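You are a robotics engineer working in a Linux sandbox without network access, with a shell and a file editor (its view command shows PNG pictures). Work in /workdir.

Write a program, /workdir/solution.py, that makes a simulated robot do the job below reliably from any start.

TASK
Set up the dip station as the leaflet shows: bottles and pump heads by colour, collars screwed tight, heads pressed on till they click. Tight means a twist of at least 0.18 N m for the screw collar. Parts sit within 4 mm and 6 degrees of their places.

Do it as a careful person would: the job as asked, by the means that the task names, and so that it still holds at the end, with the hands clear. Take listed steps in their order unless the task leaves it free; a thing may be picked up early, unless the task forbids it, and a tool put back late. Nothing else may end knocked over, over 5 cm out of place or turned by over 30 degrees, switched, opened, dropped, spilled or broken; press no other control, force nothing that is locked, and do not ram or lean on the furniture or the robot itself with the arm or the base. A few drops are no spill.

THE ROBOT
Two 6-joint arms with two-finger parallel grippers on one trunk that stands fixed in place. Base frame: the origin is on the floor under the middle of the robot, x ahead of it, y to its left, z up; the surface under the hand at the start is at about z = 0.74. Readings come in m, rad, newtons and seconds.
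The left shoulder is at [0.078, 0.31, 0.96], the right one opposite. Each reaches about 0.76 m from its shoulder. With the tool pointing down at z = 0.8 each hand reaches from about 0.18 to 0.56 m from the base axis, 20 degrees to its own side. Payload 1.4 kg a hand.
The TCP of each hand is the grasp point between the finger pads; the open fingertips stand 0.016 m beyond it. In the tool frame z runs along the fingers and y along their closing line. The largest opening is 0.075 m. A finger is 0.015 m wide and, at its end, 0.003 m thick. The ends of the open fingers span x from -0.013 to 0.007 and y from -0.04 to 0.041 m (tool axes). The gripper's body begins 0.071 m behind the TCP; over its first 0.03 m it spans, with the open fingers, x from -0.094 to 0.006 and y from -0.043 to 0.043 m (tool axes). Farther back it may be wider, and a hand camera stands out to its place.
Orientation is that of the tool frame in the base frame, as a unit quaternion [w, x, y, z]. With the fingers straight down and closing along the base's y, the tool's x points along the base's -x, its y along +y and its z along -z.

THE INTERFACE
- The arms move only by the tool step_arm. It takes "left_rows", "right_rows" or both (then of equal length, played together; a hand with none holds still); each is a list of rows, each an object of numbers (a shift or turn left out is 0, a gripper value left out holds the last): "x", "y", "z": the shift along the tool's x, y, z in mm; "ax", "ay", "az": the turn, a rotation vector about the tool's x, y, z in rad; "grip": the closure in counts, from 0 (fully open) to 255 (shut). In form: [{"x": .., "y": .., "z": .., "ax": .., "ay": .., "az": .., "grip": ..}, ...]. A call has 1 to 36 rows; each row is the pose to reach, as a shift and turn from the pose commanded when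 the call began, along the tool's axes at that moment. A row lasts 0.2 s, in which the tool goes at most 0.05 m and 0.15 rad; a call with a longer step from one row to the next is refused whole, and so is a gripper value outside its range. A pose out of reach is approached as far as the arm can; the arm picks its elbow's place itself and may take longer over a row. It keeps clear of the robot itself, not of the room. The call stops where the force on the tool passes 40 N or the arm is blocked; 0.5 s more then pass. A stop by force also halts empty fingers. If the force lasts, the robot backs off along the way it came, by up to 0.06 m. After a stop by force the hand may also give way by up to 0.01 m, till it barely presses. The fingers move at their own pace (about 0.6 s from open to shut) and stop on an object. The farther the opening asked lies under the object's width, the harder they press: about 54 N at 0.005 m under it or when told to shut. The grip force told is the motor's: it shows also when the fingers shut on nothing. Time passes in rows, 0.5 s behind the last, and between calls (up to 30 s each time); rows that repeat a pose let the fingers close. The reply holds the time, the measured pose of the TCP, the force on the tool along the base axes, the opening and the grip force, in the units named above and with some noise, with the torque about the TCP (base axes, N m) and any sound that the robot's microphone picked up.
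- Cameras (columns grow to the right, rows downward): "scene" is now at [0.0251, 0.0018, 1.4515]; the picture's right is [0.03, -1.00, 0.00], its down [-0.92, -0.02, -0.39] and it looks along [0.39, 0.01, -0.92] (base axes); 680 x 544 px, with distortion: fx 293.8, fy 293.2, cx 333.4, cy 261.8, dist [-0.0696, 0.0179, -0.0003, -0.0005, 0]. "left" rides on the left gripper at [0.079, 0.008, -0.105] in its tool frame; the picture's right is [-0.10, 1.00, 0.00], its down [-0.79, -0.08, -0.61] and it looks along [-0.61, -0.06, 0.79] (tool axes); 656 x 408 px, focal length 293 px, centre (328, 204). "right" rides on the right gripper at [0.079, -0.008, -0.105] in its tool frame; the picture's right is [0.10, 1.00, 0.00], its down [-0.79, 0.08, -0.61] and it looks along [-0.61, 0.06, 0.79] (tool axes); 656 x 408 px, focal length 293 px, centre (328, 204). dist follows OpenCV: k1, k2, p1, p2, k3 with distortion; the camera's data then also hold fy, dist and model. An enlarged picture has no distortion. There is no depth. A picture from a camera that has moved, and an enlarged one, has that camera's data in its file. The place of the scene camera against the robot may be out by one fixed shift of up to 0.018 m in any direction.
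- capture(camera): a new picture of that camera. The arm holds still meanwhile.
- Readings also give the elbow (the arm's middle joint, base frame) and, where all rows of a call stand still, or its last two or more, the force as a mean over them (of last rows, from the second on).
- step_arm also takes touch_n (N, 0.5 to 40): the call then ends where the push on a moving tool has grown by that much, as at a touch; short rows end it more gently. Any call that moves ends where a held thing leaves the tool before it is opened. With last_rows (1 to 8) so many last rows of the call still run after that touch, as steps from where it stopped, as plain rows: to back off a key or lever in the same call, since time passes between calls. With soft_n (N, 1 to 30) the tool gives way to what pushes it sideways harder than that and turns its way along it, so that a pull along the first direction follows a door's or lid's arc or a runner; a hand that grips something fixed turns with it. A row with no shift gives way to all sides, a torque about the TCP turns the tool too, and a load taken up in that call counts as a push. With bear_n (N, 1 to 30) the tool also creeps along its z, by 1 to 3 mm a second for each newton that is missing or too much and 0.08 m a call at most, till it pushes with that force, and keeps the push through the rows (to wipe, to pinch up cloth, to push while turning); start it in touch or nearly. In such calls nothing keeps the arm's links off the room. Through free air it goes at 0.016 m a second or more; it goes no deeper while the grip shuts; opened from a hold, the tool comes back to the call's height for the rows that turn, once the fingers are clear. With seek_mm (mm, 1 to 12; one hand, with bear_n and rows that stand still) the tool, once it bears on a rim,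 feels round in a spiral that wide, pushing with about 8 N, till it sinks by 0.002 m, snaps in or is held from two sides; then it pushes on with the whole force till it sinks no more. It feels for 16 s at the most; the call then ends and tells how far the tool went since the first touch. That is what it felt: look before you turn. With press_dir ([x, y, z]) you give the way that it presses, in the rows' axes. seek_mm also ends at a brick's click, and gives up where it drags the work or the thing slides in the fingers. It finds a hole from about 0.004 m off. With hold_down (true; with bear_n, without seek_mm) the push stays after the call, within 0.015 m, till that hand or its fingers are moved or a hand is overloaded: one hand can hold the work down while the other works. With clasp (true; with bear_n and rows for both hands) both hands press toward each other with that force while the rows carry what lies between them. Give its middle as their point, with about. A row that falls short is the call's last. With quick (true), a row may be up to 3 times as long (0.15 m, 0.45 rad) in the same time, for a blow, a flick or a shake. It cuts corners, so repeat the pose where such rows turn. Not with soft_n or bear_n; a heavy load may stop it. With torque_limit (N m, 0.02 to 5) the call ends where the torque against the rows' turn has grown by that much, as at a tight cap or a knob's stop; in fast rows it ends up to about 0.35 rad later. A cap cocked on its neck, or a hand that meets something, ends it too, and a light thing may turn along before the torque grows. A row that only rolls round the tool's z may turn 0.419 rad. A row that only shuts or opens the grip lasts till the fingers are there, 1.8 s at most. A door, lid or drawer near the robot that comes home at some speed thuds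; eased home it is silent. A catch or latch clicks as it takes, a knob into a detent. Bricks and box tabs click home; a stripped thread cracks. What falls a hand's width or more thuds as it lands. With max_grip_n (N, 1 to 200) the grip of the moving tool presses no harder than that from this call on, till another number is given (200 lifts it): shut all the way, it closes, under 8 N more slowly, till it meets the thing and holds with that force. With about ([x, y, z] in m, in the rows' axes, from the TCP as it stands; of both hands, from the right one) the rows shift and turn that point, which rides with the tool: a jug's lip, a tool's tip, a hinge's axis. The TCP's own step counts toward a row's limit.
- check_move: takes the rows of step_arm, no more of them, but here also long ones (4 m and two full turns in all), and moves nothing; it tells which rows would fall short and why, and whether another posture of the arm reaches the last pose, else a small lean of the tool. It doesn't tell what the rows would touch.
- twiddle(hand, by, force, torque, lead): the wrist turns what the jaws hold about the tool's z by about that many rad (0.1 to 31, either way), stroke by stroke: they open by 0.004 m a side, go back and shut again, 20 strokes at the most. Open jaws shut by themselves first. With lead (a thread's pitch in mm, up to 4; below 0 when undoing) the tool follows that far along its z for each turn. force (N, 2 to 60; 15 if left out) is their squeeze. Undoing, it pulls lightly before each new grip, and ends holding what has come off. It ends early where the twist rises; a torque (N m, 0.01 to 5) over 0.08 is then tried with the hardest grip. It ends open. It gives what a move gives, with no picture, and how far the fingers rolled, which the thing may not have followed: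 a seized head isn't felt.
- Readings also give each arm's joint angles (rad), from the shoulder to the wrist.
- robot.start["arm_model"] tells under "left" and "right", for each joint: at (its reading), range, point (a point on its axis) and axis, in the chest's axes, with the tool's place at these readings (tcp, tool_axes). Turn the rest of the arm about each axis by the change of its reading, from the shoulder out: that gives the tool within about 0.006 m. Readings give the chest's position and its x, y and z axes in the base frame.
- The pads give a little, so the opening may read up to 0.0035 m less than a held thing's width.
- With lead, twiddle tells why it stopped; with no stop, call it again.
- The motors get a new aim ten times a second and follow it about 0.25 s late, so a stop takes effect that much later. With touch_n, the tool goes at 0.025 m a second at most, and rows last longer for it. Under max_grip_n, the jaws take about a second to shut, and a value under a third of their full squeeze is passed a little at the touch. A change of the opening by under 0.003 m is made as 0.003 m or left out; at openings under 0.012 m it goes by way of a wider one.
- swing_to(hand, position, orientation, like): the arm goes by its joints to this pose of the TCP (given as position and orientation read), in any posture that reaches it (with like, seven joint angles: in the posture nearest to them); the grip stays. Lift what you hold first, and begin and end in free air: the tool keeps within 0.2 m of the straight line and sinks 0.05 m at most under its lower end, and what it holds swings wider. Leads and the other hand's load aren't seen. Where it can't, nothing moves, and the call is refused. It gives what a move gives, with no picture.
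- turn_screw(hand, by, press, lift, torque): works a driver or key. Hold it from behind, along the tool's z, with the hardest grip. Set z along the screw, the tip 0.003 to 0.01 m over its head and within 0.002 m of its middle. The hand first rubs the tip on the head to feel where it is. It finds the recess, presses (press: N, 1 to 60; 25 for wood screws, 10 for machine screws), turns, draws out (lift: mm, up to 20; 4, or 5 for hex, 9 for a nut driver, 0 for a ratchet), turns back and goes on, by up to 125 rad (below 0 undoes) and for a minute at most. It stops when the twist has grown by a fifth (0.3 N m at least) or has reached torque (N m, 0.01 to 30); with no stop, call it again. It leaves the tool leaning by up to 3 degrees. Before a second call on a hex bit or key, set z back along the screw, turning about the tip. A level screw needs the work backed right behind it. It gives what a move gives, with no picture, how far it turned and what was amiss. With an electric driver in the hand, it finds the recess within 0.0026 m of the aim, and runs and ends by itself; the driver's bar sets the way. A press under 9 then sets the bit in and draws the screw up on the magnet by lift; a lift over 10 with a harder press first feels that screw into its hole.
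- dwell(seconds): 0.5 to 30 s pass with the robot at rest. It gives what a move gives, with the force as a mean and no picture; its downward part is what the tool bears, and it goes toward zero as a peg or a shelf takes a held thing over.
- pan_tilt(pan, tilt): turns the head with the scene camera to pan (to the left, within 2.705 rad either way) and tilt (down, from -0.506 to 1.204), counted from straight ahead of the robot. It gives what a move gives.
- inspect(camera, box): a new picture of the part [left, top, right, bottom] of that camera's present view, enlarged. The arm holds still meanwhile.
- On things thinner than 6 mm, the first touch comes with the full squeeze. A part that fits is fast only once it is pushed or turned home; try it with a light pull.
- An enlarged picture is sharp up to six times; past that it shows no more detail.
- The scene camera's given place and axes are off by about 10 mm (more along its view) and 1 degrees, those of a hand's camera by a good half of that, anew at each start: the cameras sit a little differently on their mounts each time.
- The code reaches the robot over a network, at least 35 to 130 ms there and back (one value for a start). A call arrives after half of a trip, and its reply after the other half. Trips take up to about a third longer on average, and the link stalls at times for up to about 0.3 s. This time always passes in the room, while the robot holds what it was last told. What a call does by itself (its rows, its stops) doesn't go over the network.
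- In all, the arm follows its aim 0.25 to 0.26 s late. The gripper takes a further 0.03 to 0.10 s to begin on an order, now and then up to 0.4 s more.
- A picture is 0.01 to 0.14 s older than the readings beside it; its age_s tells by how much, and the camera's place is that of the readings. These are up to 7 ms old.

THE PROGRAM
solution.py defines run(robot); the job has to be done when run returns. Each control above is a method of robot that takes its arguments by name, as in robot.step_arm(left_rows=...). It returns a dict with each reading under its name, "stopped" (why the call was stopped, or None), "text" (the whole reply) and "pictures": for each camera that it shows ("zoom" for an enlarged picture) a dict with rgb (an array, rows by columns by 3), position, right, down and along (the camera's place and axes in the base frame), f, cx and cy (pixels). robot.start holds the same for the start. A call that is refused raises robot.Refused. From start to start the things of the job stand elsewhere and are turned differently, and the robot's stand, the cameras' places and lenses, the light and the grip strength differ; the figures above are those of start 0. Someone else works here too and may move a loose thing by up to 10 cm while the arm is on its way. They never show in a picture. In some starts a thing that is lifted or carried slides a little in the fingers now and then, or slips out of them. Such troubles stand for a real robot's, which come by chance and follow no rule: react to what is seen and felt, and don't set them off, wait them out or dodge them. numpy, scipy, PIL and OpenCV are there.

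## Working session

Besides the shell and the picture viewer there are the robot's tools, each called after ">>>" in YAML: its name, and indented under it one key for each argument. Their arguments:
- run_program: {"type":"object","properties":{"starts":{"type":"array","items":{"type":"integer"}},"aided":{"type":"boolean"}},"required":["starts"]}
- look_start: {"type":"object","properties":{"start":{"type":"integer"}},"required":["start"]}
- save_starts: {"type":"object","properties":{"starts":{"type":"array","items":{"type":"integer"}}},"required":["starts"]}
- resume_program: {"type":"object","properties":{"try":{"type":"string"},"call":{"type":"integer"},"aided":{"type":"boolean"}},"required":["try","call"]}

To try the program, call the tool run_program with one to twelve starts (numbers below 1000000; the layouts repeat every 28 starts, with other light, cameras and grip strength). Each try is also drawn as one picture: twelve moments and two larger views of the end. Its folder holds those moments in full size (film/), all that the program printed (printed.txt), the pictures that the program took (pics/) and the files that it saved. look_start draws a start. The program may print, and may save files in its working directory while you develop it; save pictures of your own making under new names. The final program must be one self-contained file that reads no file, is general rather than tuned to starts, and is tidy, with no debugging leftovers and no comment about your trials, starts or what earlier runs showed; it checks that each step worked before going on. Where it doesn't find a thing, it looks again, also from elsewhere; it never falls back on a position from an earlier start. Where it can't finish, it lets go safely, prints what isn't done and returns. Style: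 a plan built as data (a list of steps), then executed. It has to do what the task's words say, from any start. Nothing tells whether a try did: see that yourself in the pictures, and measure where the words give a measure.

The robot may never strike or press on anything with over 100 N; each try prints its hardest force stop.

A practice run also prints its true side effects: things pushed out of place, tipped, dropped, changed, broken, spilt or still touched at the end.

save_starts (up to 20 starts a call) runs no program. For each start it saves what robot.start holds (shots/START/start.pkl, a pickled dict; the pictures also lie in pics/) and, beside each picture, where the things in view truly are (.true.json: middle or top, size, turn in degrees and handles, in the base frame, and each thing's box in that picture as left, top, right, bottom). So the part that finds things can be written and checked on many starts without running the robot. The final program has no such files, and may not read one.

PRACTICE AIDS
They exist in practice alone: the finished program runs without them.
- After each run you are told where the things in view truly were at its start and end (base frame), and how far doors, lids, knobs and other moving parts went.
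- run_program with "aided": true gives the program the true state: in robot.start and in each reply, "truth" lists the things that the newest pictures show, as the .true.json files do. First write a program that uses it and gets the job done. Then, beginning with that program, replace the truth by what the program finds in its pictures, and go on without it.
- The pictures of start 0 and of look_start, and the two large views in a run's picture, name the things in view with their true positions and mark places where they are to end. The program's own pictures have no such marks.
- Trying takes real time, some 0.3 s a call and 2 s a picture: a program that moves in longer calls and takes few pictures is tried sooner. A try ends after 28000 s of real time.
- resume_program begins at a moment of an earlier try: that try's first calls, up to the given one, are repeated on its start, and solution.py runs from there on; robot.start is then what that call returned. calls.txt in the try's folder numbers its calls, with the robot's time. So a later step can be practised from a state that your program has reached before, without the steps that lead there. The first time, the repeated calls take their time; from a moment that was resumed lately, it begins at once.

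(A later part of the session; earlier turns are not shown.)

```bash
cd /workdir && sed -n 420,520p src/h_job.py; cat src/e_arm.py
```

```text
        self.scene.belief.loosen(hand.frame, 3 * hand.SLACK)
        return clicked

    def put_head(self, pocket):
        """Presses a head onto its pump's stem and turns its spout over the pan. It is aimed a little short, since the soft
        wrist lets it slide outward at the touch."""
        scene, (bottle, pump, _, head) = self.scene, self.parts(pocket)
        over = lambda height: pose(apply(pump.world, UP * (STEM_TOP + height) * MM), scene.station.world[:3, :3])
        if head.seated:
            self.search(head)
            hop = self.planner.hop(head, Place(over(-SOCKET), 0), [])
            if not hop:
                raise Trouble(f'no grasp turns the {head.name}')
            hand = hop[0].hand
            self.park(self.other(hand), head.position)
            self.grip(head, *hop[0])
            head.seated = True
        else:
            hand, _ = self.fetch(head, Place(over(-2), 17 * MM))
        short = -1.3 * MM * unit(hand.pose[:3, 2] * [1, 1, 0])
        for _ in range(8):
            if head.seated:
                break
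            self.line_up(hand, lambda: shifted(over(4), short), pump, bottle)
            for force in (3, 4, 6):
                self.lower(hand, shifted(over(-SOCKET), short), force, step=0.002)
                self.watch(hand, head, pump, bottle)
                miss = difference(head.world, over(0))
                say('ON', miss / U)
                if miss[2] < -0.8 * MM or norm(miss[:2]) > 2 * MM:
                    break
            if miss[2] < -0.8 * MM and norm(miss[:2]) < 3 * MM:
                head.seated = self.snap_on(hand)
                self.watch(hand, head, pump, bottle)
                head.seated |= head.position[2] < over(1.5 - SOCKET)[2, 3]
            if not head.seated:
                hand.move(raised(hand.pose, over(5)[2, 3] - head.position[2]), 0.003)
        if not head.seated:
            raise Trouble(f"the {head.name} doesn't click on")
        askew = difference(head.world, over(0))[5]
        if abs(askew) > 2 * DEG:
            hand.move(swung(hand.pose, head.position, -askew), 0.005)
        self.let_go(hand, over(-SOCKET), (2, 2, 1.5, 3))
        seen = self.watch(hand, head, pump, bottle)
        say('HEAD', difference(head.world, over(0)) / U)
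        if not seen or not head.sits(over(-SOCKET)):
            head.seated = not seen or head.position[2] < over(3 - SOCKET)[2, 3]
            raise Trouble(f"the {head.name} doesn't show straight on its pump")

    def finish(self):
        for hand in self.hands:
            self.park(hand)

    def plan(self):
        """The stages in the leaflet's order. The steps of one stage may be done in any order."""
        each = lambda text, action, pockets: [Step(text.format(('left', 'middle', 'right')[k]), action, (k,)) for k in pockets]
        return [[Step(f'check the {hand.side} camera', self.scene.calibrate_camera, (hand,)) for hand in self.hands],
                [Step('find the parts', self.survey, ())],
                [Step('put the drip pan into its recess', self.put_pan, ())],
                each('put the {} bottle into its pocket', self.put_bottle, (1, 0, 2)),
                each('put a pump into the {} bottle', self.put_pump, (0, 1, 2)),
                each('screw a collar onto the {} bottle', self.put_collar, (0, 1, 2)),
                each('press the head onto the {} pump', self.put_head, (1, 0, 2)),
                [Step('take the hands clear', self.finish, ())]]

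    def attempt(self, step):
        try:
            step.action(*step.arguments)
            return True
        except (Trouble, ValueError) as trouble:
            print(f'{step.text}: {trouble}')
            self.recover()
            return False

    def execute(self, plan):
        """Works through the stages; a step that fails comes up again after the others of its stage. Returns those not done."""
        left = [step for stage in plan for step in stage]
        for stage in plan:
            for step in stage * TRIES:
                if step in left and self.attempt(step):
                    left.remove(step)
            if any(step in left for step in stage):
                self.attempt(plan[-1][-1])
                break
        return left


def run(robot):
    job = Job(robot)
    for step in job.execute(job.plan()):
        print('not done:', step.text)


# ---------------------------------------------------------------- arms

JOINTS = [0, 1, 3, 4, 5, 6]
FRICTION = np.array([1.2, 5.5, 1.5, 11, 10, 7.5]) * 1e-3
BACKLASH = np.array([2.7, 1.6, 1, 1, 2.5, 1]) * 1e-3
COMPLIANCE = np.array([5, 5, 4, 85, 85, 85]) * 1e-3
RUN_UP = np.array([3, 11, 8, -17, 8, 8]) * 1e-3
FULL_OPENING = 75 * MM
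LOST, SEEN, SURE = range(3)


class Trouble(Exception):
    """A step didn't work; it may be tried again."""


class Linkage:
    """An arm as the robot describes it: a turning base, three parallel joints, a wrist swing and a roll."""

    def __init__(self, model, chest):
        points = apply(chest, np.array(model['point'])[JOINTS])
        axes = unit(np.array(model['axis'])[JOINTS]) @ chest[:3, :3].T
        tool = chest @ pose(model['tcp'], Rotation.from_matrix(np.array(model['tool_axes']).T).as_matrix())
        wrist = points[4] + axes[4] * ((points[5] - points[4]) @ axes[4])
        self.base = np.r_[points[0, :2], points[1, 2]]
        self.lengths = norm(np.diff([self.base, *points[1:4], wrist], axis=0))
        self.wrist = apply(inverse(tool), wrist)
        start = self.angles(tool[None])[0]
        senses = np.sign(np.sum(axes * [difference(p, tool)[3:] for p in self.reach(start + 0.1 * np.eye(6))[0]], 1))
        self.limits = np.sort(start + senses * (np.array(model['range']).T - model['at'])[:, JOINTS], 0)

    def reach(self, angles):
        """Tool poses for rows of joint angles, and the places of shoulder, elbow, wrist pitch and wrist."""
        slopes = np.c_[np.full(len(angles), np.pi / 2), np.cumsum(angles[:, 1:4], 1)]
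        out = np.c_[np.cos(angles[:, 0]), np.sin(angles[:, 0]), np.zeros(len(angles))]
        links = np.sin(slopes)[..., None] * out[:, None] + np.cos(slopes)[..., None] * UP
        joints = self.base + np.cumsum(links * self.lengths[:, None], 1)
        poses = np.tile(np.eye(4), (len(angles), 1, 1))
        poses[:, :3, :3] = Rotation.from_euler('ZYX', np.c_[angles[:, 0], slopes[:, 3], angles[:, 4]]).as_matrix() @ \
            turn(angles[:, 5:] * UP)
        poses[:, :3, 3] = joints[:, 3] - poses[:, :3, :3] @ self.wrist
        return poses, joints

    def angles(self, poses):
        """Joint angles for tool poses; the elbow is straight for those out of reach."""
        inset, upper, lower, last = self.lengths
        wrist = poses[:, :3, 3] + poses[:, :3, :3] @ self.wrist - self.base
        heading = np.arctan2(wrist[:, 1], wrist[:, 0])
        axes = turn(-heading[:, None] * UP) @ poses[:, :3, :3]
        slope = np.arctan2(axes[:, 0, 2], axes[:, 2, 2]) % (2 * np.pi)
        out, up = norm(wrist[:, :2]) - inset - last * np.sin(slope), wrist[:, 2] - last * np.cos(slope)
        bend = np.arccos(np.clip((out ** 2 + up ** 2 - upper ** 2 - lower ** 2) / (2 * upper * lower), -1, 1))
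        shoulder = np.arctan2(out, up) - np.arctan2(lower * np.sin(bend), upper + lower * np.cos(bend))
        return np.c_[heading, shoulder, bend, slope - shoulder - bend, -np.arcsin(np.clip(axes[:, 1, 2], -1, 1)),
                     np.arctan2(axes[:, 1, 0], axes[:, 1, 1])]

    def room(self, angles):
        """How far each posture is from a joint's limit or a straight elbow, in rad."""
        limit = np.minimum(angles - self.limits[0], self.limits[1] - angles).min(1)
        return np.minimum(limit, np.minimum((angles[:, 2] - 0.2) / 2, 1.3 - np.abs(angles[:, 4])))

    def sag(self, angles, calibration):
        """What the joints truly stand beyond their readings: an offset, and a give under the arm's weight."""
        poses, joints = self.reach(angles)
        out = poses[:, None, :3, 3] - joints
        side = np.c_[-np.sin(angles[:, 0]), np.cos(angles[:, 0]), np.zeros(len(angles))]
        axes = np.stack([side, side, side, unit(np.cross(side, joints[:, 3] - joints[:, 2]))], 1)
        return calibration[:6] - np.pad(np.cross(axes, out)[..., 2] * calibration[6:10], ((0, 0), (1, 1)))

    def true_poses(self, angles, calibration):
        base, tool = self.misplacement(calibration)
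        return base @ self.reach(angles + self.sag(angles, calibration))[0] @ tool

    def read_angles(self, poses, calibration):
        """The joint readings at which the tool truly stands at these poses."""
        base, tool = self.misplacement(calibration)
        angles = self.angles(inverse(base) @ poses @ inverse(tool))
        readings = angles - self.sag(angles - calibration[:6], calibration)
        readings[angles[:, 2] == 0, 2] = 0
        return readings

    def misplacement(self, calibration):
        return nudged(pose(self.base), calibration[10:16]) @ pose(-self.base), nudged(np.eye(4), calibration[16:])

    def sensitivity(self, angles, calibration):
        """How the true pose changes with each number of the calibration."""
        here = self.true_poses(angles[None], calibration)[0]
        return np.array([difference(self.true_poses(angles[None], calibration + step)[0], here)
                         for step in np.eye(len(calibration)) * 1e-5]).T / 1e-5

    def calibration_spread(self):
        """Joint offsets, gives, and misplacements of base and tool; the base makes up for the offsets near the robot."""
        root = block_diag(np.diag([.7, 1, 1, 3.5, 2.5, 3]) * DEG, np.eye(4) * 0.025, spread((5, 5, 8), .5), spread(1, .25))
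        home = self.angles(pose(self.base + [.26, 0, .05], tool_axes(0, 0))[None])[0]
        root[10:13, :10] = -self.sensitivity(home, np.zeros(len(root)))[:3, :10] @ root[:10, :10]
        return root


class Belief:
    """The joint covariance of all that is estimated, in named blocks."""

    def __init__(self):
        self.blocks, self.covariance = {}, np.zeros((0, 0))

    def loosen(self, key, root, keep=1.):
        """Scales what is known about a block by keep, and adds doubt."""
        if key not in self.blocks:
            self.blocks[key] = slice(len(self.covariance), len(self.covariance) + len(root))
            self.covariance = np.pad(self.covariance, (0, len(root)))
        block = self.blocks[key]
        self.covariance[block] *= keep
        self.covariance[:, block] *= keep
        self.covariance[block, block] += root @ root.T

    def rows(self, parts):
        """A pose's change as a linear map of the whole state, from its map of each block."""
        out = np.zeros((6, len(self.covariance)))
        for key, part in parts.items():
            out[:, self.blocks[key]] = part
        return out


class Hand:
    """One arm: where its tool truly is, and how to move it there."""

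    SLACK, JOLT = spread(1, 0.2), spread(0.6, 0.1)

    def __init__(self, robot, side, belief, hands):
        self.robot, self.side, self.belief, self.hands = robot, side, belief, hands
        start = robot.start
        self.sign = 1 if side == 'left' else -1
        self.linkage = Linkage(start['arm_model'][side], pose(start['chest position'], np.array(start['chest axes']).T))
        self.frame = Frame(side, PALM)
        self.fingers = [Frame('finger', finger_solids(s, s == self.sign), parent=self.frame) for s in (1, -1)]
        lens = start['pictures'][side]
        self.lens = np.array(lens['rgb'].shape[1::-1]), lens['f'], np.array([lens['cx'], lens['cy']])
        self.told_mount = inverse(self.told_pose(start)) @ camera_pose(lens)
        self.camera = Frame('camera', local=self.told_mount, parent=self.frame)
        self.tint, self.held = np.zeros(3), None
        root = self.linkage.calibration_spread()
        self.calibration, self.slack, self.backlash, self.drift = np.zeros(len(root)), np.zeros(6), np.zeros(6), np.zeros(6)
        belief.loosen(self, root)
        belief.loosen(self.frame, self.SLACK)
        self.angles = self.readings = self.aim = self.linkage.angles(self.told_pose(start)[None])[0]
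        self.read(start)

    @property
    def pose(self):
        return self.frame.local

    def told_pose(self, reply):
        w, x, y, z = reply[self.side + '_orientation']
        return pose(reply[self.side + '_position'], Rotation.from_quat([x, y, z, w]).as_matrix())

    def locate(self, told, aims=()):
        """Takes in a reading of the tool's pose, reached by way of these joint aims."""
        readings, way, run = self.linkage.angles(told[None])[0], [self.readings], np.zeros(6)
        for aim in aims:
            way.append(np.clip(way[-1], aim + self.drift - FRICTION, aim + self.drift + FRICTION))
            run = np.where((way[-1] - way[-2]) * run < 0, 0, run) + way[-1] - way[-2]
        self.run = np.where(np.abs(run) > 0.008, run, run + readings - way[-1])
        way = [self.readings, *np.where(np.abs(way - way[-1]) < 0.008, readings, way)[1:], readings]
        for step in np.diff(way, axis=0):
            self.backlash = np.clip(self.backlash - step, -BACKLASH, BACKLASH)
        moved = np.abs(way - self.readings).max()
        keep = np.exp(-moved / 0.25)
        self.belief.loosen(self.frame, self.SLACK * np.sqrt(1 - keep ** 2) + self.JOLT * min(moved / 0.006, 1) * keep, keep)
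        self.readings, self.angles, self.slack = readings, readings + self.backlash, self.slack * keep
        self.frame.local = nudged(self.linkage.true_poses(self.angles[None], self.calibration)[0], self.slack)

    def read(self, reply, aims=()):
        self.locate(self.told_pose(reply), aims)
        self.opening = reply[self.side + '_opening']
        self.force = np.array(reply.get(self.side + '_mean force', reply[self.side + '_force']), float)
        self.torque = np.array(reply[self.side + '_torque'], float)
        for finger, side in zip(self.fingers, (1, -1)):
            finger.local = pose([0, side * self.opening / 2, 0])

    def dependence(self):
        return {self: self.linkage.sensitivity(self.angles, self.calibration), self.frame: np.eye(6)}

    def correct(self, change):
        """Takes in a change of what is believed; what the calibration doesn't explain of it counts as slack."""
        self.frame.local = nudged(self.pose, self.belief.rows(self.dependence()) @ change)
        self.calibration = self.calibration + change[self.belief.blocks[self]]
        self.slack = difference(self.pose, self.linkage.true_poses(self.angles[None], self.calibration)[0])

    def call(self, name, aims=(), **arguments):
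        try:
            reply = getattr(self.robot, name)(**arguments)
        except self.robot.Refused as refusal:
            raise Trouble(f'the robot refused a call: {refusal}') from None
        for hand in self.hands:
            if hand.side + '_orientation' in reply:
                hand.read(reply, aims if hand is self and not reply['stopped'] else ())
        return reply

    def picture(self, zoom=None):
        """A new picture; round a point to zoom on, it is enlarged till a pixel there is under half a millimetre."""
        if zoom is None:
            data = self.call('capture', camera=self.side)['pictures'][self.side]
        else:
            (size, focal, centre), point = self.lens, apply(inverse(self.camera.world), zoom)
            half = size / 2 * np.clip(0.45 * MM * focal / point[2], 0.2, 1)
            middle = np.clip(point[:2] / point[2] * focal + centre, half, size - half)
            data = self.call('inspect', camera=self.side, box=[int(v) for v in (*middle - half, *middle + half)])['pictures']['zoom']
        self.locate(camera_pose(data) @ inverse(self.told_mount))
        fingers = [Frame('finger', f.solids, f.local, self.frame) for f in self.fingers]
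        return Picture(data, self.camera, [self.frame] + fingers, self.tint)

    def postures(self, poses):
        return self.linkage.read_angles(np.asarray(poses), self.calibration)

    def follow(self, path, opening=None, rest=1, run_up=False, **options):
        """Plays true tool poses, leading each joint by its friction and backlash. What load or push there is stays.
        With a run-up, every joint slides into the last pose, and always from the same side."""
        band, postures = FRICTION + BACKLASH, list(self.postures([nudged(p, -self.slack) for p in path]))
        postures[-1:-1] = [postures[-1] - share * RUN_UP for share in (1, 1, 0.5)] * run_up
        self.aim, self.drift, aims, last = self.aim + self.drift, np.zeros(6), [], self.angles
        lead = np.clip((self.aim - self.angles) / band, -1, 1)
        for angles in postures:
            lead, last = np.clip(lead + (angles - last) / 0.003, -1, 1), angles
            aims.append(angles + lead * band)
        return self.play(aims + aims[-1:] * rest, opening, **options)

    def reckon(self, sliding):
        """Finds how far the aims that the joints follow have drifted from those kept here, by load and by the scatter of the
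        robot's command. A joint that slides trails its aim by its friction; it also tells of those that stick."""
        low, high = (self.readings - self.aim + FRICTION * np.where(side * sliding < -0.0025, -side, side) for side in (-1, 1))
        miss = np.clip(self.drift, low, high) - self.drift
        tool = self.linkage.reach(self.readings[None])[0][0]
        scatter = self.linkage.angles(np.array([shifted(tool, shift) for shift in np.eye(3) * 0.7 * MM])) - self.readings
        covariance, telling = scatter.T @ scatter + np.diag(0.3 * FRICTION) ** 2, miss != 0
        change = covariance[:, telling] @ np.linalg.solve(covariance[telling][:, telling], miss[telling])
        self.drift = np.clip(self.drift + change, low, high)

    def play(self, aims, opening=None, **options):
        """Plays joint aims as rows, split where they are too long, until a call is stopped."""
        ends = [self.aim, *aims]
        poses = self.linkage.reach(np.array(ends))[0]
        counts = [int(norm(difference(a, b).reshape(2, 3) / [[0.045], [0.135]]).max()) + 1 for a, b in zip(poses, poses[1:])]
        aims = [aim for a, b, count in zip(ends, aims, counts) for aim in np.linspace(a, b, count + 1)[1:]]
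        for first in range(0, len(aims), 36):
            start, *poses = self.linkage.reach(np.array([self.aim, *aims[first:first + 36]]))[0]
            steps = [difference(inverse(start) @ p, np.eye(4)) * [1e3, 1e3, 1e3, 1, 1, 1] for p in poses]
            rows = [dict(zip(('x', 'y', 'z', 'ax', 'ay', 'az'), map(float, step))) for step in steps]
            if opening is not None:
                rows[0]['grip'] = int(np.clip(255 * (1 - opening / FULL_OPENING), 0, 255))
            if 'bear_n' in options:
                options['press_dir'] = [float(v) for v in -start[2, :3]]
            reply = self.call('step_arm', aims[first:first + 36], **{self.side + '_rows': rows}, **options)
            self.aim, stopped = aims[first + len(rows) - 1], reply['stopped'] or ''
            if "row's line" in stopped:
                way = np.vstack([np.linspace(a, b, 8) for a, b in zip(aims, aims[1:] + aims[-1:])])
                self.aim = way[norm(self.linkage.reach(way)[0][:, :3, 3] - reply[self.side + '_position']).argmin()]
            elif stopped or 'bear_n' in options:
                self.aim, self.drift = self.readings, np.zeros(6)
            self.reckon(self.run * (not stopped))
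            if stopped:
                break
        if self.held and self.opening < 1.8 * MM:
            thing, self.held = self.held, None
            thing.hand_to(None)
            thing.trust = LOST
            raise Trouble(f'the {thing.name} slipped out of the fingers')
        return reply

    def still(self, rows=1, opening=None, **options):
        return self.play([self.aim] * rows, opening, **options)

    def open_to(self, opening):
        if abs(opening - self.opening) > 3 * MM:
            self.still(2, min(opening, FULL_OPENING))

    def press(self, force, rows):
        """Adds to the downward push, leading each soft joint by what it gives, so that the tool keeps its pose."""
        here, *moved = self.linkage.reach(np.vstack([self.angles, self.angles + 1e-4 * np.eye(6)]))[0][:, 2, 3]
        give = force * COMPLIANCE * (here - np.array(moved)) / 1e-4
        return self.play([self.aim + give * min(row / rows, 1) for row in range(1, rows + 3)])

    def move(self, goal, step=0.02, **options):
        return self.follow(between(self.pose, goal, step), **options)

    def settle(self, goal, tolerance, tries):
        """Brings the tool, or the foot of what it holds, onto a goal close by."""
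        point = self.held.local if self.held else np.eye(4)
        for _ in range(tries):
            if norm(difference(goal @ point, self.pose @ point) * [1, 1, .35, .04, .04, .06]) < tolerance:
                break
            self.move(goal, run_up=True)


def camera_pose(data):
    return pose(data['position'], Rotation.from_matrix(np.array([data['right'], data['down'], data['along']]).T).as_matrix())


def between(a, b, step, long_way=False):
    """Poses on the straight way from a to b, b included; the turn about the upright is made apart from the rest."""
    spin = yaw_of(b[:3, :3] @ a[:3, :3].T)
    lean = turn_vector(turn(-UP * spin) @ b[:3, :3] @ a[:3, :3].T)
    spin -= long_way * np.sign(spin) * 2 * np.pi
    count = int(max(norm(b[:3, 3] - a[:3, 3]), 0.3 * (abs(spin) + norm(lean))) / step) + 1
    shares = np.arange(1, count + 1)[:, None] / count
    poses = np.tile(np.eye(4), (count, 1, 1))
    poses[:, :3, 3] = a[:3, 3] + shares * (b[:3, 3] - a[:3, 3])
    poses[:, :3, :3] = turn(shares * spin * UP) @ turn(shares * lean) @ a[:3, :3]
    return poses
```

```bash
cd /workdir && cat src/g_plan.py; cat src/c_models.py
```

```text
# ---------------------------------------------------------------- planning

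LEANS = np.arange(-170, 181, 10) * DEG
BACK_OFF = 45 * MM
BODY = np.array([(x, y, z, 17) for x in (-8, -36, -66, -80) for y in (-28, 0, 28) for z in (-75, -95)] +
                [(-44, 0, -118, 42), (-44, 0, -150, 42), (20, 0, -118, 18), (45, 0, -120, 15), (68, 0, -120, 15)]) * MM
FINGER_SKIN = skin(finger_solids(1, True)[:2], 8 * MM)
PAD_SKIN = np.array([(x * MM, side, z * MM) for side in (-1, 1) for z in range(15, -50, -4)
                     for x in np.linspace(6, -7 + 0.8 * (z - 15), 4 + (15 - z) // 8)])

# Tool places for the left hand, mirrored for the right one: x, y, z over the table, heading and lean in degrees.
PARK = (0.46, 0.37, 0.27, -55, 45)
VIEWS = ((0.30, 0.14, 0.29, -12, 20), (0.42, 0.20, 0.25, -35, 38), (0.33, 0.33, 0.28, 8, 18), (0.34, 0.25, 0.24, -45, 0))
MORE_VIEWS = ((0.28, 0.22, 0.22, 0, -5), (0.42, 0.40, 0.25, -35, 10), (0.42, 0.10, 0.24, 30, 25), (0.36, 0.06, 0.25, -10, 10),
              (0.30, 0.42, 0.24, 10, 0), (0.48, 0.30, 0.27, 0, 35))

Place = namedtuple('Place', 'pose lift')
Grasp = namedtuple('Grasp', 'hand pose width')


def view_pose(hand, view):
    x, y, z, heading, lean = view
    return pose((x, y * hand.sign, TABLE + z), tool_axes(heading * hand.sign * DEG, lean * DEG))


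def watch_pose(hand, point):
    """The parking pose, with the fingers raised so far that a point shows below their tips."""
    sight = point - view_pose(hand, PARK)[:3, 3]
    return view_pose(hand, (*PARK[:4], min(np.arctan2(norm(sight[:2]) + 0.13, -sight[2]) / DEG - 19, 62)))


def swung(p, centre, angle, rise=0.):
    """A pose turned about the upright through a centre."""
    return upright(centre + UP * rise, angle) @ pose(-centre) @ p


def grasp_of(kind, heading, lean):
    """The tool's pose in the axes of the thing that it holds."""
    return pose(UP * (kind.height if abs(lean) < 105 * DEG else kind.low), tool_axes(heading, lean)) @ pose(-kind.point)


def finger_points(opening):
    return np.vstack([(FINGER_SKIN + [0, opening / 2, 0]) * [1, side, 1] for side in (1, -1)])


def carried_by(poses, points):
    return points @ poses[:, :3, :3].transpose(0, 2, 1) + poses[:, None, :3, 3]


def least_gaps(frames, poses, points, cap=0.06):
    """For each pose, how near the points that it carries come to the frames."""
    return gaps(frames, carried_by(poses, points).reshape(-1, 3), cap).reshape(len(poses), -1).min(1)


def backed_off(poses, distance=BACK_OFF):
    return poses @ pose(-UP * distance)


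def raised(poses, height):
    return pose(UP * height) @ poses


class Planner:
    """Chooses grasps and ways that are in reach and clear of what is known."""

    def __init__(self, scene):
        self.scene, self.failed = scene, []
        x, y, z = scene.hands[0].linkage.base / MM
        self.trunk = Frame('trunk', [box((-200, x + 90), (-y - 130, y + 130), (0, z - 55), 'any'),
                                     box((-100, 40), (-50, 50), (0, 1600), 'any')])

    def balls(self, hand, poses, angles):
        """Centres and radii of balls that cover the gripper's body, its camera and the forearm."""
        joints = hand.linkage.reach(angles + hand.calibration[:6])[1] + hand.calibration[10:13]
        gripper = np.vstack([BODY, np.r_[apply(hand.camera.local, -UP * 9 * MM), 17 * MM]])
        forearm = [joints[:, 1] + share * (joints[:, 2] - joints[:, 1]) for share in (.5, .75, 1)] + [joints[:, 3]]
        centres = np.concatenate([carried_by(poses, gripper[:, :3]), np.stack(forearm, 1)], 1)
        return centres, np.r_[gripper[:, 3], [42 * MM] * 4]

    def clearance(self, hand, poses, opening, thing=None, carried=False, parked=False):
        """For each pose the room to the joints' limits, and the gaps at the fingers and at all else that moves."""
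        scene, angles = self.scene, hand.postures(poses)
        room, fingers, body = hand.linkage.room(angles), np.zeros(len(poses)), np.zeros(len(poses))
        reached = room > 0
        if not reached.any():
            return room, fingers, body
        poses, obstacles = poses[reached], [scene.table, self.trunk] + scene.known(thing, hand.held)
        points = np.vstack([finger_points(opening)] + ([apply(thing.local, thing.skin)] if carried else []))
        fingers[reached] = least_gaps(obstacles, poses, points)
        centres, radii = self.balls(hand, poses, angles[reached])
        gap = gaps(obstacles, centres.reshape(-1, 3)).reshape(len(poses), -1) - radii
        other = next(h for h in scene.hands if h is not hand)
        other_pose = view_pose(other, PARK) if parked else other.pose
        other_centres, other_radii = self.balls(other, other_pose[None], other.postures([other_pose]))
        apart = norm(centres[:, :, None] - other_centres) - radii[:, None] - other_radii
        body[reached] = np.minimum(gap.min(1), apart.min((1, 2)) - 15 * MM)
        return room, fingers, body

    def roomy(self, tool):
        """Whether the fingers can open fully in this pose."""
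        return gaps([self.scene.table] + self.scene.known(), apply(tool, finger_points(FULL_OPENING))).min() > 5 * MM

    def fitting(self, thing, grasps, width):
        """How well the gripper keeps clear of a thing's other parts in each grasp, from 0 to 1."""
        model = [Frame('', thing.solids)]
        pads = least_gaps(model, grasps, PAD_SKIN * [1, width / 2 + 6 * MM, 1], 0.01)
        body = gaps(model, carried_by(grasps, BODY[:, :3]).reshape(-1, 3)).reshape(len(grasps), -1) - BODY[:, 3]
        return np.clip(np.minimum(pads / (2.6 * MM), body.min(1) / (4 * MM)), 0, 1)

    def ease(self, hand, thing, place, grasps, width, ease, slant=0.3):
        """How easy each of these grasps is for the thing at a place, at most as given; 0 where it can't be had."""
        poses = place.pose @ grasps
        ease = ease * (np.abs(poses[:, 2, 1]) < slant) * (poses[:, 2, 2] < -0.1)
        for stage, extra in ((poses, 10), (raised(poses, place.lift), 0), (backed_off(poses), 14), (backed_off(poses, 20 * MM), 14)):
            live = ease > 0
            if live.any():
                room, fingers, body = self.clearance(hand, stage[live], width + extra * MM, thing, parked=True)
                ease[live] = np.min([ease[live], (room - 0.04) / 0.3, (body - 2 * MM) / (12 * MM), fingers / (1.2 * MM)], 0)
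        for failed in self.failed:
            ease[(norm(poses[:, :3, 3] - failed[:3, 3]) < 15 * MM) & (np.sum(poses[:, :3, :3] * failed[:3, :3], (1, 2)) > 2.85)] *= 0.3
        angles = hand.postures(poses)
        return np.maximum(ease, 0) * (1 - 0.15 * np.abs(angles[:, 4]) - 0.05 * np.abs(angles[:, 5]) - 0.05 * np.abs(angles[:, 3] - 0.5))

    def hop(self, thing, goal, relays):
        """The first grasp and place on the easiest way to a goal, by way of relay places where one grasp won't do,
        and whether that place is the goal. None if there is no way."""
        kind, hands = thing.kind, self.scene.hands
        grasps = np.array([grasp_of(kind, heading * DEG, lean) for lean in LEANS for heading in kind.headings])
        places, eases, free = [], [], self.fitting(thing, grasps, kind.width)
        for more in ([Place(thing.world, self.way_out(thing)), goal], *relays):
            places += more
            for place in more:
                forward = ((place.pose @ grasps)[:, 2, 0] < 0.1) | (tilt_of(place.pose) > 30 * DEG)
                eases.append([self.ease(hand, thing, place, grasps, kind.width, free * forward) for hand in hands])
            table = np.array(eases).reshape(len(places), len(hands), len(LEANS), 360 // kind.period, -1)
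            best = table.max(3).reshape(len(places), -1)
            cost = 1 + 0.6 / np.maximum([np.minimum(row, best).max(1) for row in best], 1e-9)
            to_goal = np.where(np.arange(len(places)) == 1, 0, np.inf)
            for _ in range(3):
                to_goal = np.minimum(to_goal, (cost + to_goal).min(1))
            first = 1 + np.argmin((cost[0] + to_goal)[1:])
            total = cost[0, first] + to_goal[first]
            if total < (3.4 if len(places) == 2 else 6.5) or not best[0].any():
                break
        if total > 1e3:
            return None
        side, lean, heading = np.unravel_index(np.minimum(best[0], best[first]).argmax(), table[0, :, :, 0].shape)
        here, there = (kind.headings[table[k, side, lean, :, heading].argmax() * table.shape[4] + heading] for k in (0, first))
        place = Place(places[first].pose @ upright((0, 0, 0), (there - here) * DEG), places[first].lift)
        return Grasp(hands[side], grasp_of(kind, here * DEG, LEANS[lean]), kind.width), place, first == 1

    def rescue(self, thing, tilt, least):
        """Of the grasps that take a thing from where it lies with at least this ease, one in which it can be put down
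        nearest to a tilt; or None."""
        place, leans = Place(thing.world, self.way_out(thing)), np.array([tool_axes(0, lean * DEG)[2] for lean in range(-34, 49, 2)])
        choices = [(-np.inf, None)]
        for middle, width, headings, reaches, worth in thing.pinches:
            ways = [tool_axes(heading * DEG, lean) for heading in ((0, 180) if headings is None else headings) for lean in LEANS]
            ways = [pose(np.array(middle) * MM, turn([(headings is None) * np.pi / 2, 0, 0]) @ axes) for axes in ways]
            for reach in reaches:
                grasps = np.array(ways) @ pose(np.array([3, 0, reach - 16]) * MM)
                miss = np.abs(np.arccos(np.clip(grasps[:, 2, :3] @ leans.T, -1, 1)) - tilt).min(1) / DEG
                slant = np.abs((thing.world @ grasps)[:, 2, 1])
                spare = least_gaps(self.scene.known(thing), thing.world @ grasps, finger_points((width + 14) * MM), 4 * MM) / (4 * MM)
                free = self.fitting(thing, grasps, width * MM) * (1 - slant / 2) * spare * (0.6 if reach == reaches[0] else 0.45)
                for hand in self.scene.hands:
                    ease = self.ease(hand, thing, place, grasps, width * MM, free, 0.6) * worth
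                    merit = np.where(ease > least, ease - miss / 200 - np.digitize(miss, (22, 120)), -np.inf)
                    choices.append((merit.max(), Grasp(hand, grasps[merit.argmax()], width * MM)))
        return max(choices, key=lambda choice: choice[0])[1]

    def release(self, hand, tilt):
        """The handiest free place on the table for what a hand holds, as near to this tilt as the gripper's room allows."""
        thing = hand.held
        points = np.vstack([apply(thing.local, thing.skin), finger_points(hand.opening + 14 * MM) + UP * 2 * MM])
        spots = [(x, y, TABLE) for x in (0.34, 0.42, 0.5) for y in np.arange(-0.42, 0.43, 0.06)] + [(*hand.pose[:2, 3], TABLE)]
        leans = [pose(axes=tool_axes(0, lean * DEG)) for lean in range(-40, 71, 2)]
        for leaning in sorted(leans, key=lambda leaning: abs(tilt_of(leaning @ thing.local) - tilt)):
            leaning = raised(leaning, -apply(leaning, points)[:, 2].min())
            if (apply(leaning, np.r_[BODY[:, :3], [hand.camera.local[:3, 3]]])[:, 2] - np.r_[BODY[:, 3], 20 * MM]).min() < 6 * MM:
                continue
            poses = np.array([upright(spot, heading * DEG) @ leaning for spot in spots for heading in range(-90, 91, 30)])
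            free = least_gaps(self.scene.known(thing), poses, points[::3])
            ease = self.ease(hand, thing, Place(np.eye(4), 20 * MM), poses, hand.opening, np.clip(free / 0.04 - 0.3, 0, 1))
            if ease.max() > 0.15:
                best = np.argmax((ease > 0) * (2 + ease - 2 * norm(poses[:, :3, 3] - hand.pose[:3, 3])))
                return Place(poses[best] @ thing.local, 20 * MM)
        raise Trouble(f'there is no place to put the {thing.name} down')

    def arc(self, thing):
        """The hand, lean and two headings between which a round thing can be turned farthest where it sits."""
        headings, arcs = np.arange(-90, 91, 5) * DEG, []
        for hand in self.scene.hands:
            for lean in np.array([50, 60, 70]) * DEG:
                poses = pose(thing.position) @ np.array([grasp_of(thing.kind, heading, lean) for heading in headings])
                room, fingers, body = self.clearance(hand, poses, thing.kind.width + 10 * MM, thing, parked=True)
                ends = np.flatnonzero(np.diff(np.r_[0, (room > 0.1) & (fingers > 1.5 * MM) & (body > 12 * MM), 0]))
                arcs += [(min(b - a, 19) - 3 * lean, hand, lean, headings[b - 1], headings[a]) for a, b in ends.reshape(-1, 2)]
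        if not arcs:
            raise Trouble(f'there is no room to turn the {thing.name}')
        return max(arcs, key=lambda arc: arc[0])[1:]

    def vantages(self, spot):
        """Two hands and their poses, well apart, from which a spot shows best."""
        points, rated = spot + np.array([(x, y, z) for x in (-20, 20) for y in (-20, 20) for z in (0, 15)]) * MM, []
        for hand in self.scene.hands:
            size, focal, _ = hand.lens
            for tool in [view_pose(hand, view) for view in VIEWS + MORE_VIEWS] + [watch_pose(hand, spot)]:
                camera = tool @ hand.camera.local
                local, sight = apply(inverse(camera), points), points - camera[:3, 3]
                gripper = [Frame('', finger.solids, tool @ pose([0, side * FULL_OPENING / 2, 0]))
                           for finger, side in zip(hand.fingers, (1, -1))]
                shows = np.all(np.abs(local[:, :2]) * focal < local[:, 2:] * (size / 2 - 15), 1) & \
                    (cast(self.scene.known() + gripper, camera[:3, 3], unit(sight))[0] > norm(sight) - 5 * MM)
                rated.append((shows.mean() ** 2 * (0.5 - unit(sight[0])[2]) / (0.4 + norm(sight[0])), unit(sight[0]), hand, tool))
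        first = max(rated, key=lambda view: view[0])
        second = max(rated, key=lambda view: view[0] * min(norm(view[1] - first[1]), 0.6) ** 2)
        return first[2:], second[2:]

    def way_out(self, thing):
        """How far a thing has to be lifted to be clear of what it sits in."""
        lifts = np.arange(5, 130, 5) * MM
        gap = least_gaps(self.scene.known(thing), np.array([raised(thing.world, lift) for lift in lifts]), thing.skin)
        return lifts[gap < 1.5 * MM].max(initial=15 * MM) + 15 * MM

    def length(self, stops, laden):
        """How long a way is. With a load, height counts too, and stretches over the station count more than over open table."""
        points = np.array(stops)[:, :3, 3]
        out = np.linspace(points[:-1, 0], points[1:, 0], 9) - self.scene.station.position[0]
        legs = norm(np.diff(points, axis=0))
        return legs.sum() + laden * (12 * legs @ np.clip(1.1 + out / 0.08, 0, 1).mean(0) + 6 * points[:, 2].max(initial=TABLE + 0.13))

    def route(self, hand, goal, step):
        """The shortest clear way of a few: straight, or over what lies between."""
        start, routes = hand.pose, [[goal]]
        for rise in np.arange(0, 0.22, 0.03):
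            top = max(start[2, 3], goal[2, 3]) + rise
            for inward, back in ((0, 0), (0.06, 0), (0.13, 0), (0, 0.11), (0, 0.16)):
                ends = [shifted(p, [-back, 0, top - p[2, 3]] + inward * unit((hand.linkage.base - p[:3, 3]) * [1, 1, 0]))
                        for p in (start, goal)]
                lifted, over = (raised(p, min(top - p[2, 3], 0.06)) for p in (start, goal))
                routes += [[ends[0], goal], [ends[1], goal], [*ends, goal], [lifted, *ends, over, goal]]
        routes.sort(key=lambda route: self.length([start] + route, hand.held is not None))
        best = -np.inf, None
        for route in routes:
            for long_way in (False, True):
                legs = list(zip([start] + route, route))
                path = np.concatenate([between(a, b, 12 * MM, long_way and norm(difference(a, b)[3:]) > 1) for a, b in legs])
                angles = hand.postures(path)
                if hand.linkage.room(angles)[len(path) // 8:].min() <= 0.02 or \
                        np.abs(np.diff([hand.angles, *angles], axis=0)).max() > 0.5:
                    continue
                _, fingers, body = self.clearance(hand, path, hand.opening, hand.held, hand.held is not None)
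                gap = np.minimum(fingers, body)
                from_ends = [gap[k] - 4 * MM + 0.2 * norm(path[:, :3, 3] - path[k, :3, 3]) for k in (0, -1)]
                spare = np.min(gap - np.minimum(16 * MM, np.min(from_ends, 0)))
                if spare > best[0]:
                    best = spare, np.concatenate([between(a, b, step, long_way and norm(difference(a, b)[3:]) > 1)
                                                  for a, b in legs]), gap.min()
                if spare >= 0:
                    return best[1]
                break
        if best[1] is None or best[0] < -10 * MM:
            raise Trouble(f'no clear way for the {hand.side} hand')
        return best[1]


# ---------------------------------------------------------------- the things of the job (mm, origin at the foot)

COLOURS = ('red', 'yellow', 'green')
POCKET_Y = (85, 0, -85)
RACK_Y = (60, 0, -60)
PLATE_TOP, POCKET_TOP, RECESS_X, RECESS_TOP = 6, 46.3, -67.7, 14
NECK_TOP, FLANGE, BARREL_TOP, STEM_TOP, RACK_TOP = 122, 110, 132, 152, 120
THREAD_START, THREAD_END, SOCKET = 116, 110, 10
LEAD = 3 * MM / (2 * np.pi)
TWIST, FIRM_TWIST = 0.58, 0.36


def station_solids(labels):
    solids = [box((-104.8, 35.3), (-134.9, 134.9), (0, PLATE_TOP), 'black'),
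              box((-47.3, -22.6), (-157, 157), (0, 3), 'black'),
              *walls((RECESS_X - 29.5, RECESS_X + 29.5), (-114.4, 114.4), (PLATE_TOP, RECESS_TOP), 4, 'black')]
    for y, colour in zip(POCKET_Y, labels):
        solids += walls((-30.5, 30.5), (y - 30.5, y + 30.5), (PLATE_TOP, POCKET_TOP), 6, 'black')
        solids.append(box((-30.7, -29.5), (y - 26.2, y + 26.2), (26, 44.4), colour))
    return solids


def bottle_solids(colour):
    return [rounded_box((-24, 24), (-24, 24), (0, 102), 5.4, colour, bevels=(1, 5)),
            lathe([(13.3, 102), (13.3, NECK_TOP)], colour), lathe([(9.2, 121), (9.2, 122.05)], 'hole'),
            box((-24.2, 24.2), (-18.1, 18.1), (49.6, 90.4), 'white'), box((-18.1, 18.1), (-24.2, 24.2), (49.6, 90.4), 'white')]


def head_solids(colour):
    """The spout points along -x."""
    cap = [(14, 20.5), (14.7, 20.8), (15, 21.5), (15, 23), (14.7, 23.7), (14, 24)]
    return [lathe([(12.9, 0), (12.9, 21)], colour), lathe(cap, colour), lathe([(4.8, -.05), (4.8, 1)], 'hole', 16),
            rounded_box((-47.8, 0), (-3.5, 3.5), (14, 20.8), 1.3, colour, bevels=(1.2, 1.2)),
            rounded_box((-47.8, -41), (-3.4, 3.4), (8.7, 14.3), 1.3, colour, bevels=(1.2, 1.2))]


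RACK = [box((-35, 35), (-100, 100), (0, 3.9), 'wood'), box((-21.7, 21.7), (-99.8, 99.8), (111.8, 119.6), 'wood'),
        *(box((-21.7, 21.7), (side * 90.2, side * 99.8), (3.9, 119.6), 'wood') for side in (-1, 1))]
PUMP = [lathe([(3, 0), (3, 69.3)], 'white', 12), lathe([(3, 69.3), (7.9, 79.5), (7.9, FLANGE)], 'white'),
        lathe([(13, FLANGE), (13, 111.8)], 'white'), lathe([(6.9, 111.8), (6.9, BARREL_TOP - 1), (6, BARREL_TOP)], 'white'),
        lathe([(4.45, BARREL_TOP), (4.45, STEM_TOP - 1), (3.6, STEM_TOP)], 'white', 16)]
COLLAR = [lathe([(18.9, 0), (18.9, 18)], 'white'), lathe([(7.5, 17), (7.5, 18.05)], 'hole'), lathe([(14.5, -.05), (14.5, 1)], 'hole')]
PAN = [rounded_box((-25, 25), (-110, 110), (0, 24), 6, 'steel', bevels=(5, 0))]
OPEN_PAN = [box((-24, 24), (-109, 109), (0, 4), 'steel', mute=True), *walls((-25, 25), (-110, 110), (4, 24), 2, 'steel', mute=True)]
PALM = [box((-94, 2), (-43, 43), (-101, -70), 'finger', mute=True)]

# A pinch closes on a middle across a width, from some headings or else along the thing's axis; the tips reach past the middle.
# One far from the thing's weight is worth less.
Pinch = namedtuple('Pinch', 'middle width headings reaches worth', defaults=(np.arange(0, 360, 15), (7, 3), 1))
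SQUARE = (0, 90, 180, 270)
PINCHES = {'pan': [Pinch((0, y, 21), 50, (90, 270)) for y in (-40, 0, 40)],
           'bottle': [*(Pinch((0, 0, z), 48, SQUARE, (15, 0)) for z in (25, 55, 85)), Pinch((0, 0, 112), 26.6)],
           'pump': [Pinch((0, 0, 125.5), 13.8), Pinch((0, 0, 92), 15.8), Pinch((0, 0, 144), 8.9),
                    *(Pinch((0, 0, z), 6, reaches=(3.5,), worth=0.3 + z / 200) for z in (12, 55))],
           'collar': [*(Pinch((0, 0, z), 37.6) for z in (5.5, 12.5)), Pinch((0, 0, 9), 18, None, (5, -6))],
           'head': [*(Pinch((0, 0, z), 28) for z in (5, 9, 15)), Pinch((0, 0, 12), 24, None, (5, -3)),
                    Pinch((-16.4, 0, 18), 62.8, (90, 270), (3,)), Pinch((-27, 0, 17.4), 7, (0, 180)),
                    Pinch((-29, 0, 17.4), 7, None, (6, 3), 0.6)]}

# period: the turn after which a thing looks the same. To be fitted, it is pinched across a width, at one height from its top
# side and at another from below, from some headings, with its axis through a point of the tool. Fallen, a side is down.
Kind = namedtuple('Kind', 'period width height low headings point sides')
TIP, ALL_ROUND = np.array([-3, 0, 9]) * MM, np.arange(0, 360, 15)
KINDS = {'station': Kind(360, 0, 0, 0, (), TIP, ()), 'rack': Kind(180, 0, 0, 0, (), TIP, ()),
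         'pan': Kind(180, 50 * MM, 21 * MM, 21 * MM, (90, 270), TIP, ()),
         'bottle': Kind(90, 48 * MM, 78 * MM, 60 * MM, SQUARE, np.array([-4, 0, 1]) * MM, [(1, 0, 0)]),
         'pump': Kind(15, 13.8 * MM, 125.5 * MM, 125.5 * MM, ALL_ROUND, TIP, [(1, 0, -.09)]),
         'collar': Kind(15, 37.6 * MM, 12.5 * MM, 5.5 * MM, ALL_ROUND, TIP, [(1, 0, 0), (0, 0, 1)]),
         'head': Kind(360, 28 * MM, 15 * MM, 9 * MM, ALL_ROUND, TIP, [(-.22, .97, -.095), (-.22, -.97, -.095), (0, 0, 1)])}


def finger_solids(side, with_bar):
    """One finger in tool axes, its pad at y = 0; side is the sign of y in which it opens."""
    knee = [(6.5, .5, -12.7), (6.5, 6.9, -12.7), (-29.2, .5, -12.7), (-29.2, 4.5, -12.7)]
    tip = [(5.9, .5, 14), (5.9, 2.8, 14), (-5.9, .5, 16), (-5.9, 1.8, 16), (3, .5, 16), (3, 1.8, 16),
           (-11.9, .5, 9.8), (-11.9, 2.5, 9.8)]
    root = [(6.5, 3.5, -51.2), (6.5, 22.8, -51.2), (-58.8, 2.3, -51.2), (-58.8, 12.5, -51.2),
            (6.5, 3.5, -60), (6.5, 23, -60), (-65.6, 2.3, -60), (-65.6, 14.5, -60)]
    return [*(Solid(np.array(points) * [1, side, 1], 'finger') for points in (tip + knee, knee + root)),
            box((-70, 7.5), (-36 * side * with_bar, 24 * side), (-76 if with_bar else -63, -58), 'finger', mute=True)]


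# Each paint's range of redness, blueness and brightness against the grey fingers, and how sharply that range ends.
SHADES = {'table': ((-.24, .1, 3.9), (-.12, .24, 5.5), (.04, .04, .2)),
          'black': ((-.09, -.05, 2.3), (.03, .1, 4.5), (.04, .04, .2)),
          'finger': ((-.07, -.05, 2.5), (.04, .08, 4.6), (.04, .04, .2)),
          'red': ((.6, -.45, 3), (2, .3, 5.2), (.2, .2, .2)),
          'yellow': ((.12, -2.8, 3), (.5, -.65, 5.3), (.08, .2, .2)),
          'green': ((-1.4, -1, 3), (-.4, -.2, 5.1), (.12, .1, .2)),
          'white': ((-.06, -.13, 4.3), (.07, .05, 5.8), (.04, .04, .2)),
          'steel': ((-.2, -.2, 3.5), (.08, .2, 5.8), (.04, .04, .2)),
          'wood': ((.13, -.55, 3.6), (.35, -.22, 5.2), (.06, .08, .2))}
SHADE_LOW, SHADE_HIGH, SHADE_SLACK = (
    np.array([SHADES.get(paint, ((-9,) * 3, (9,) * 3, (1,) * 3))[k] for paint in PAINTS], float) for k in range(3))
FINGER_BRIGHTNESS = 4.25
```

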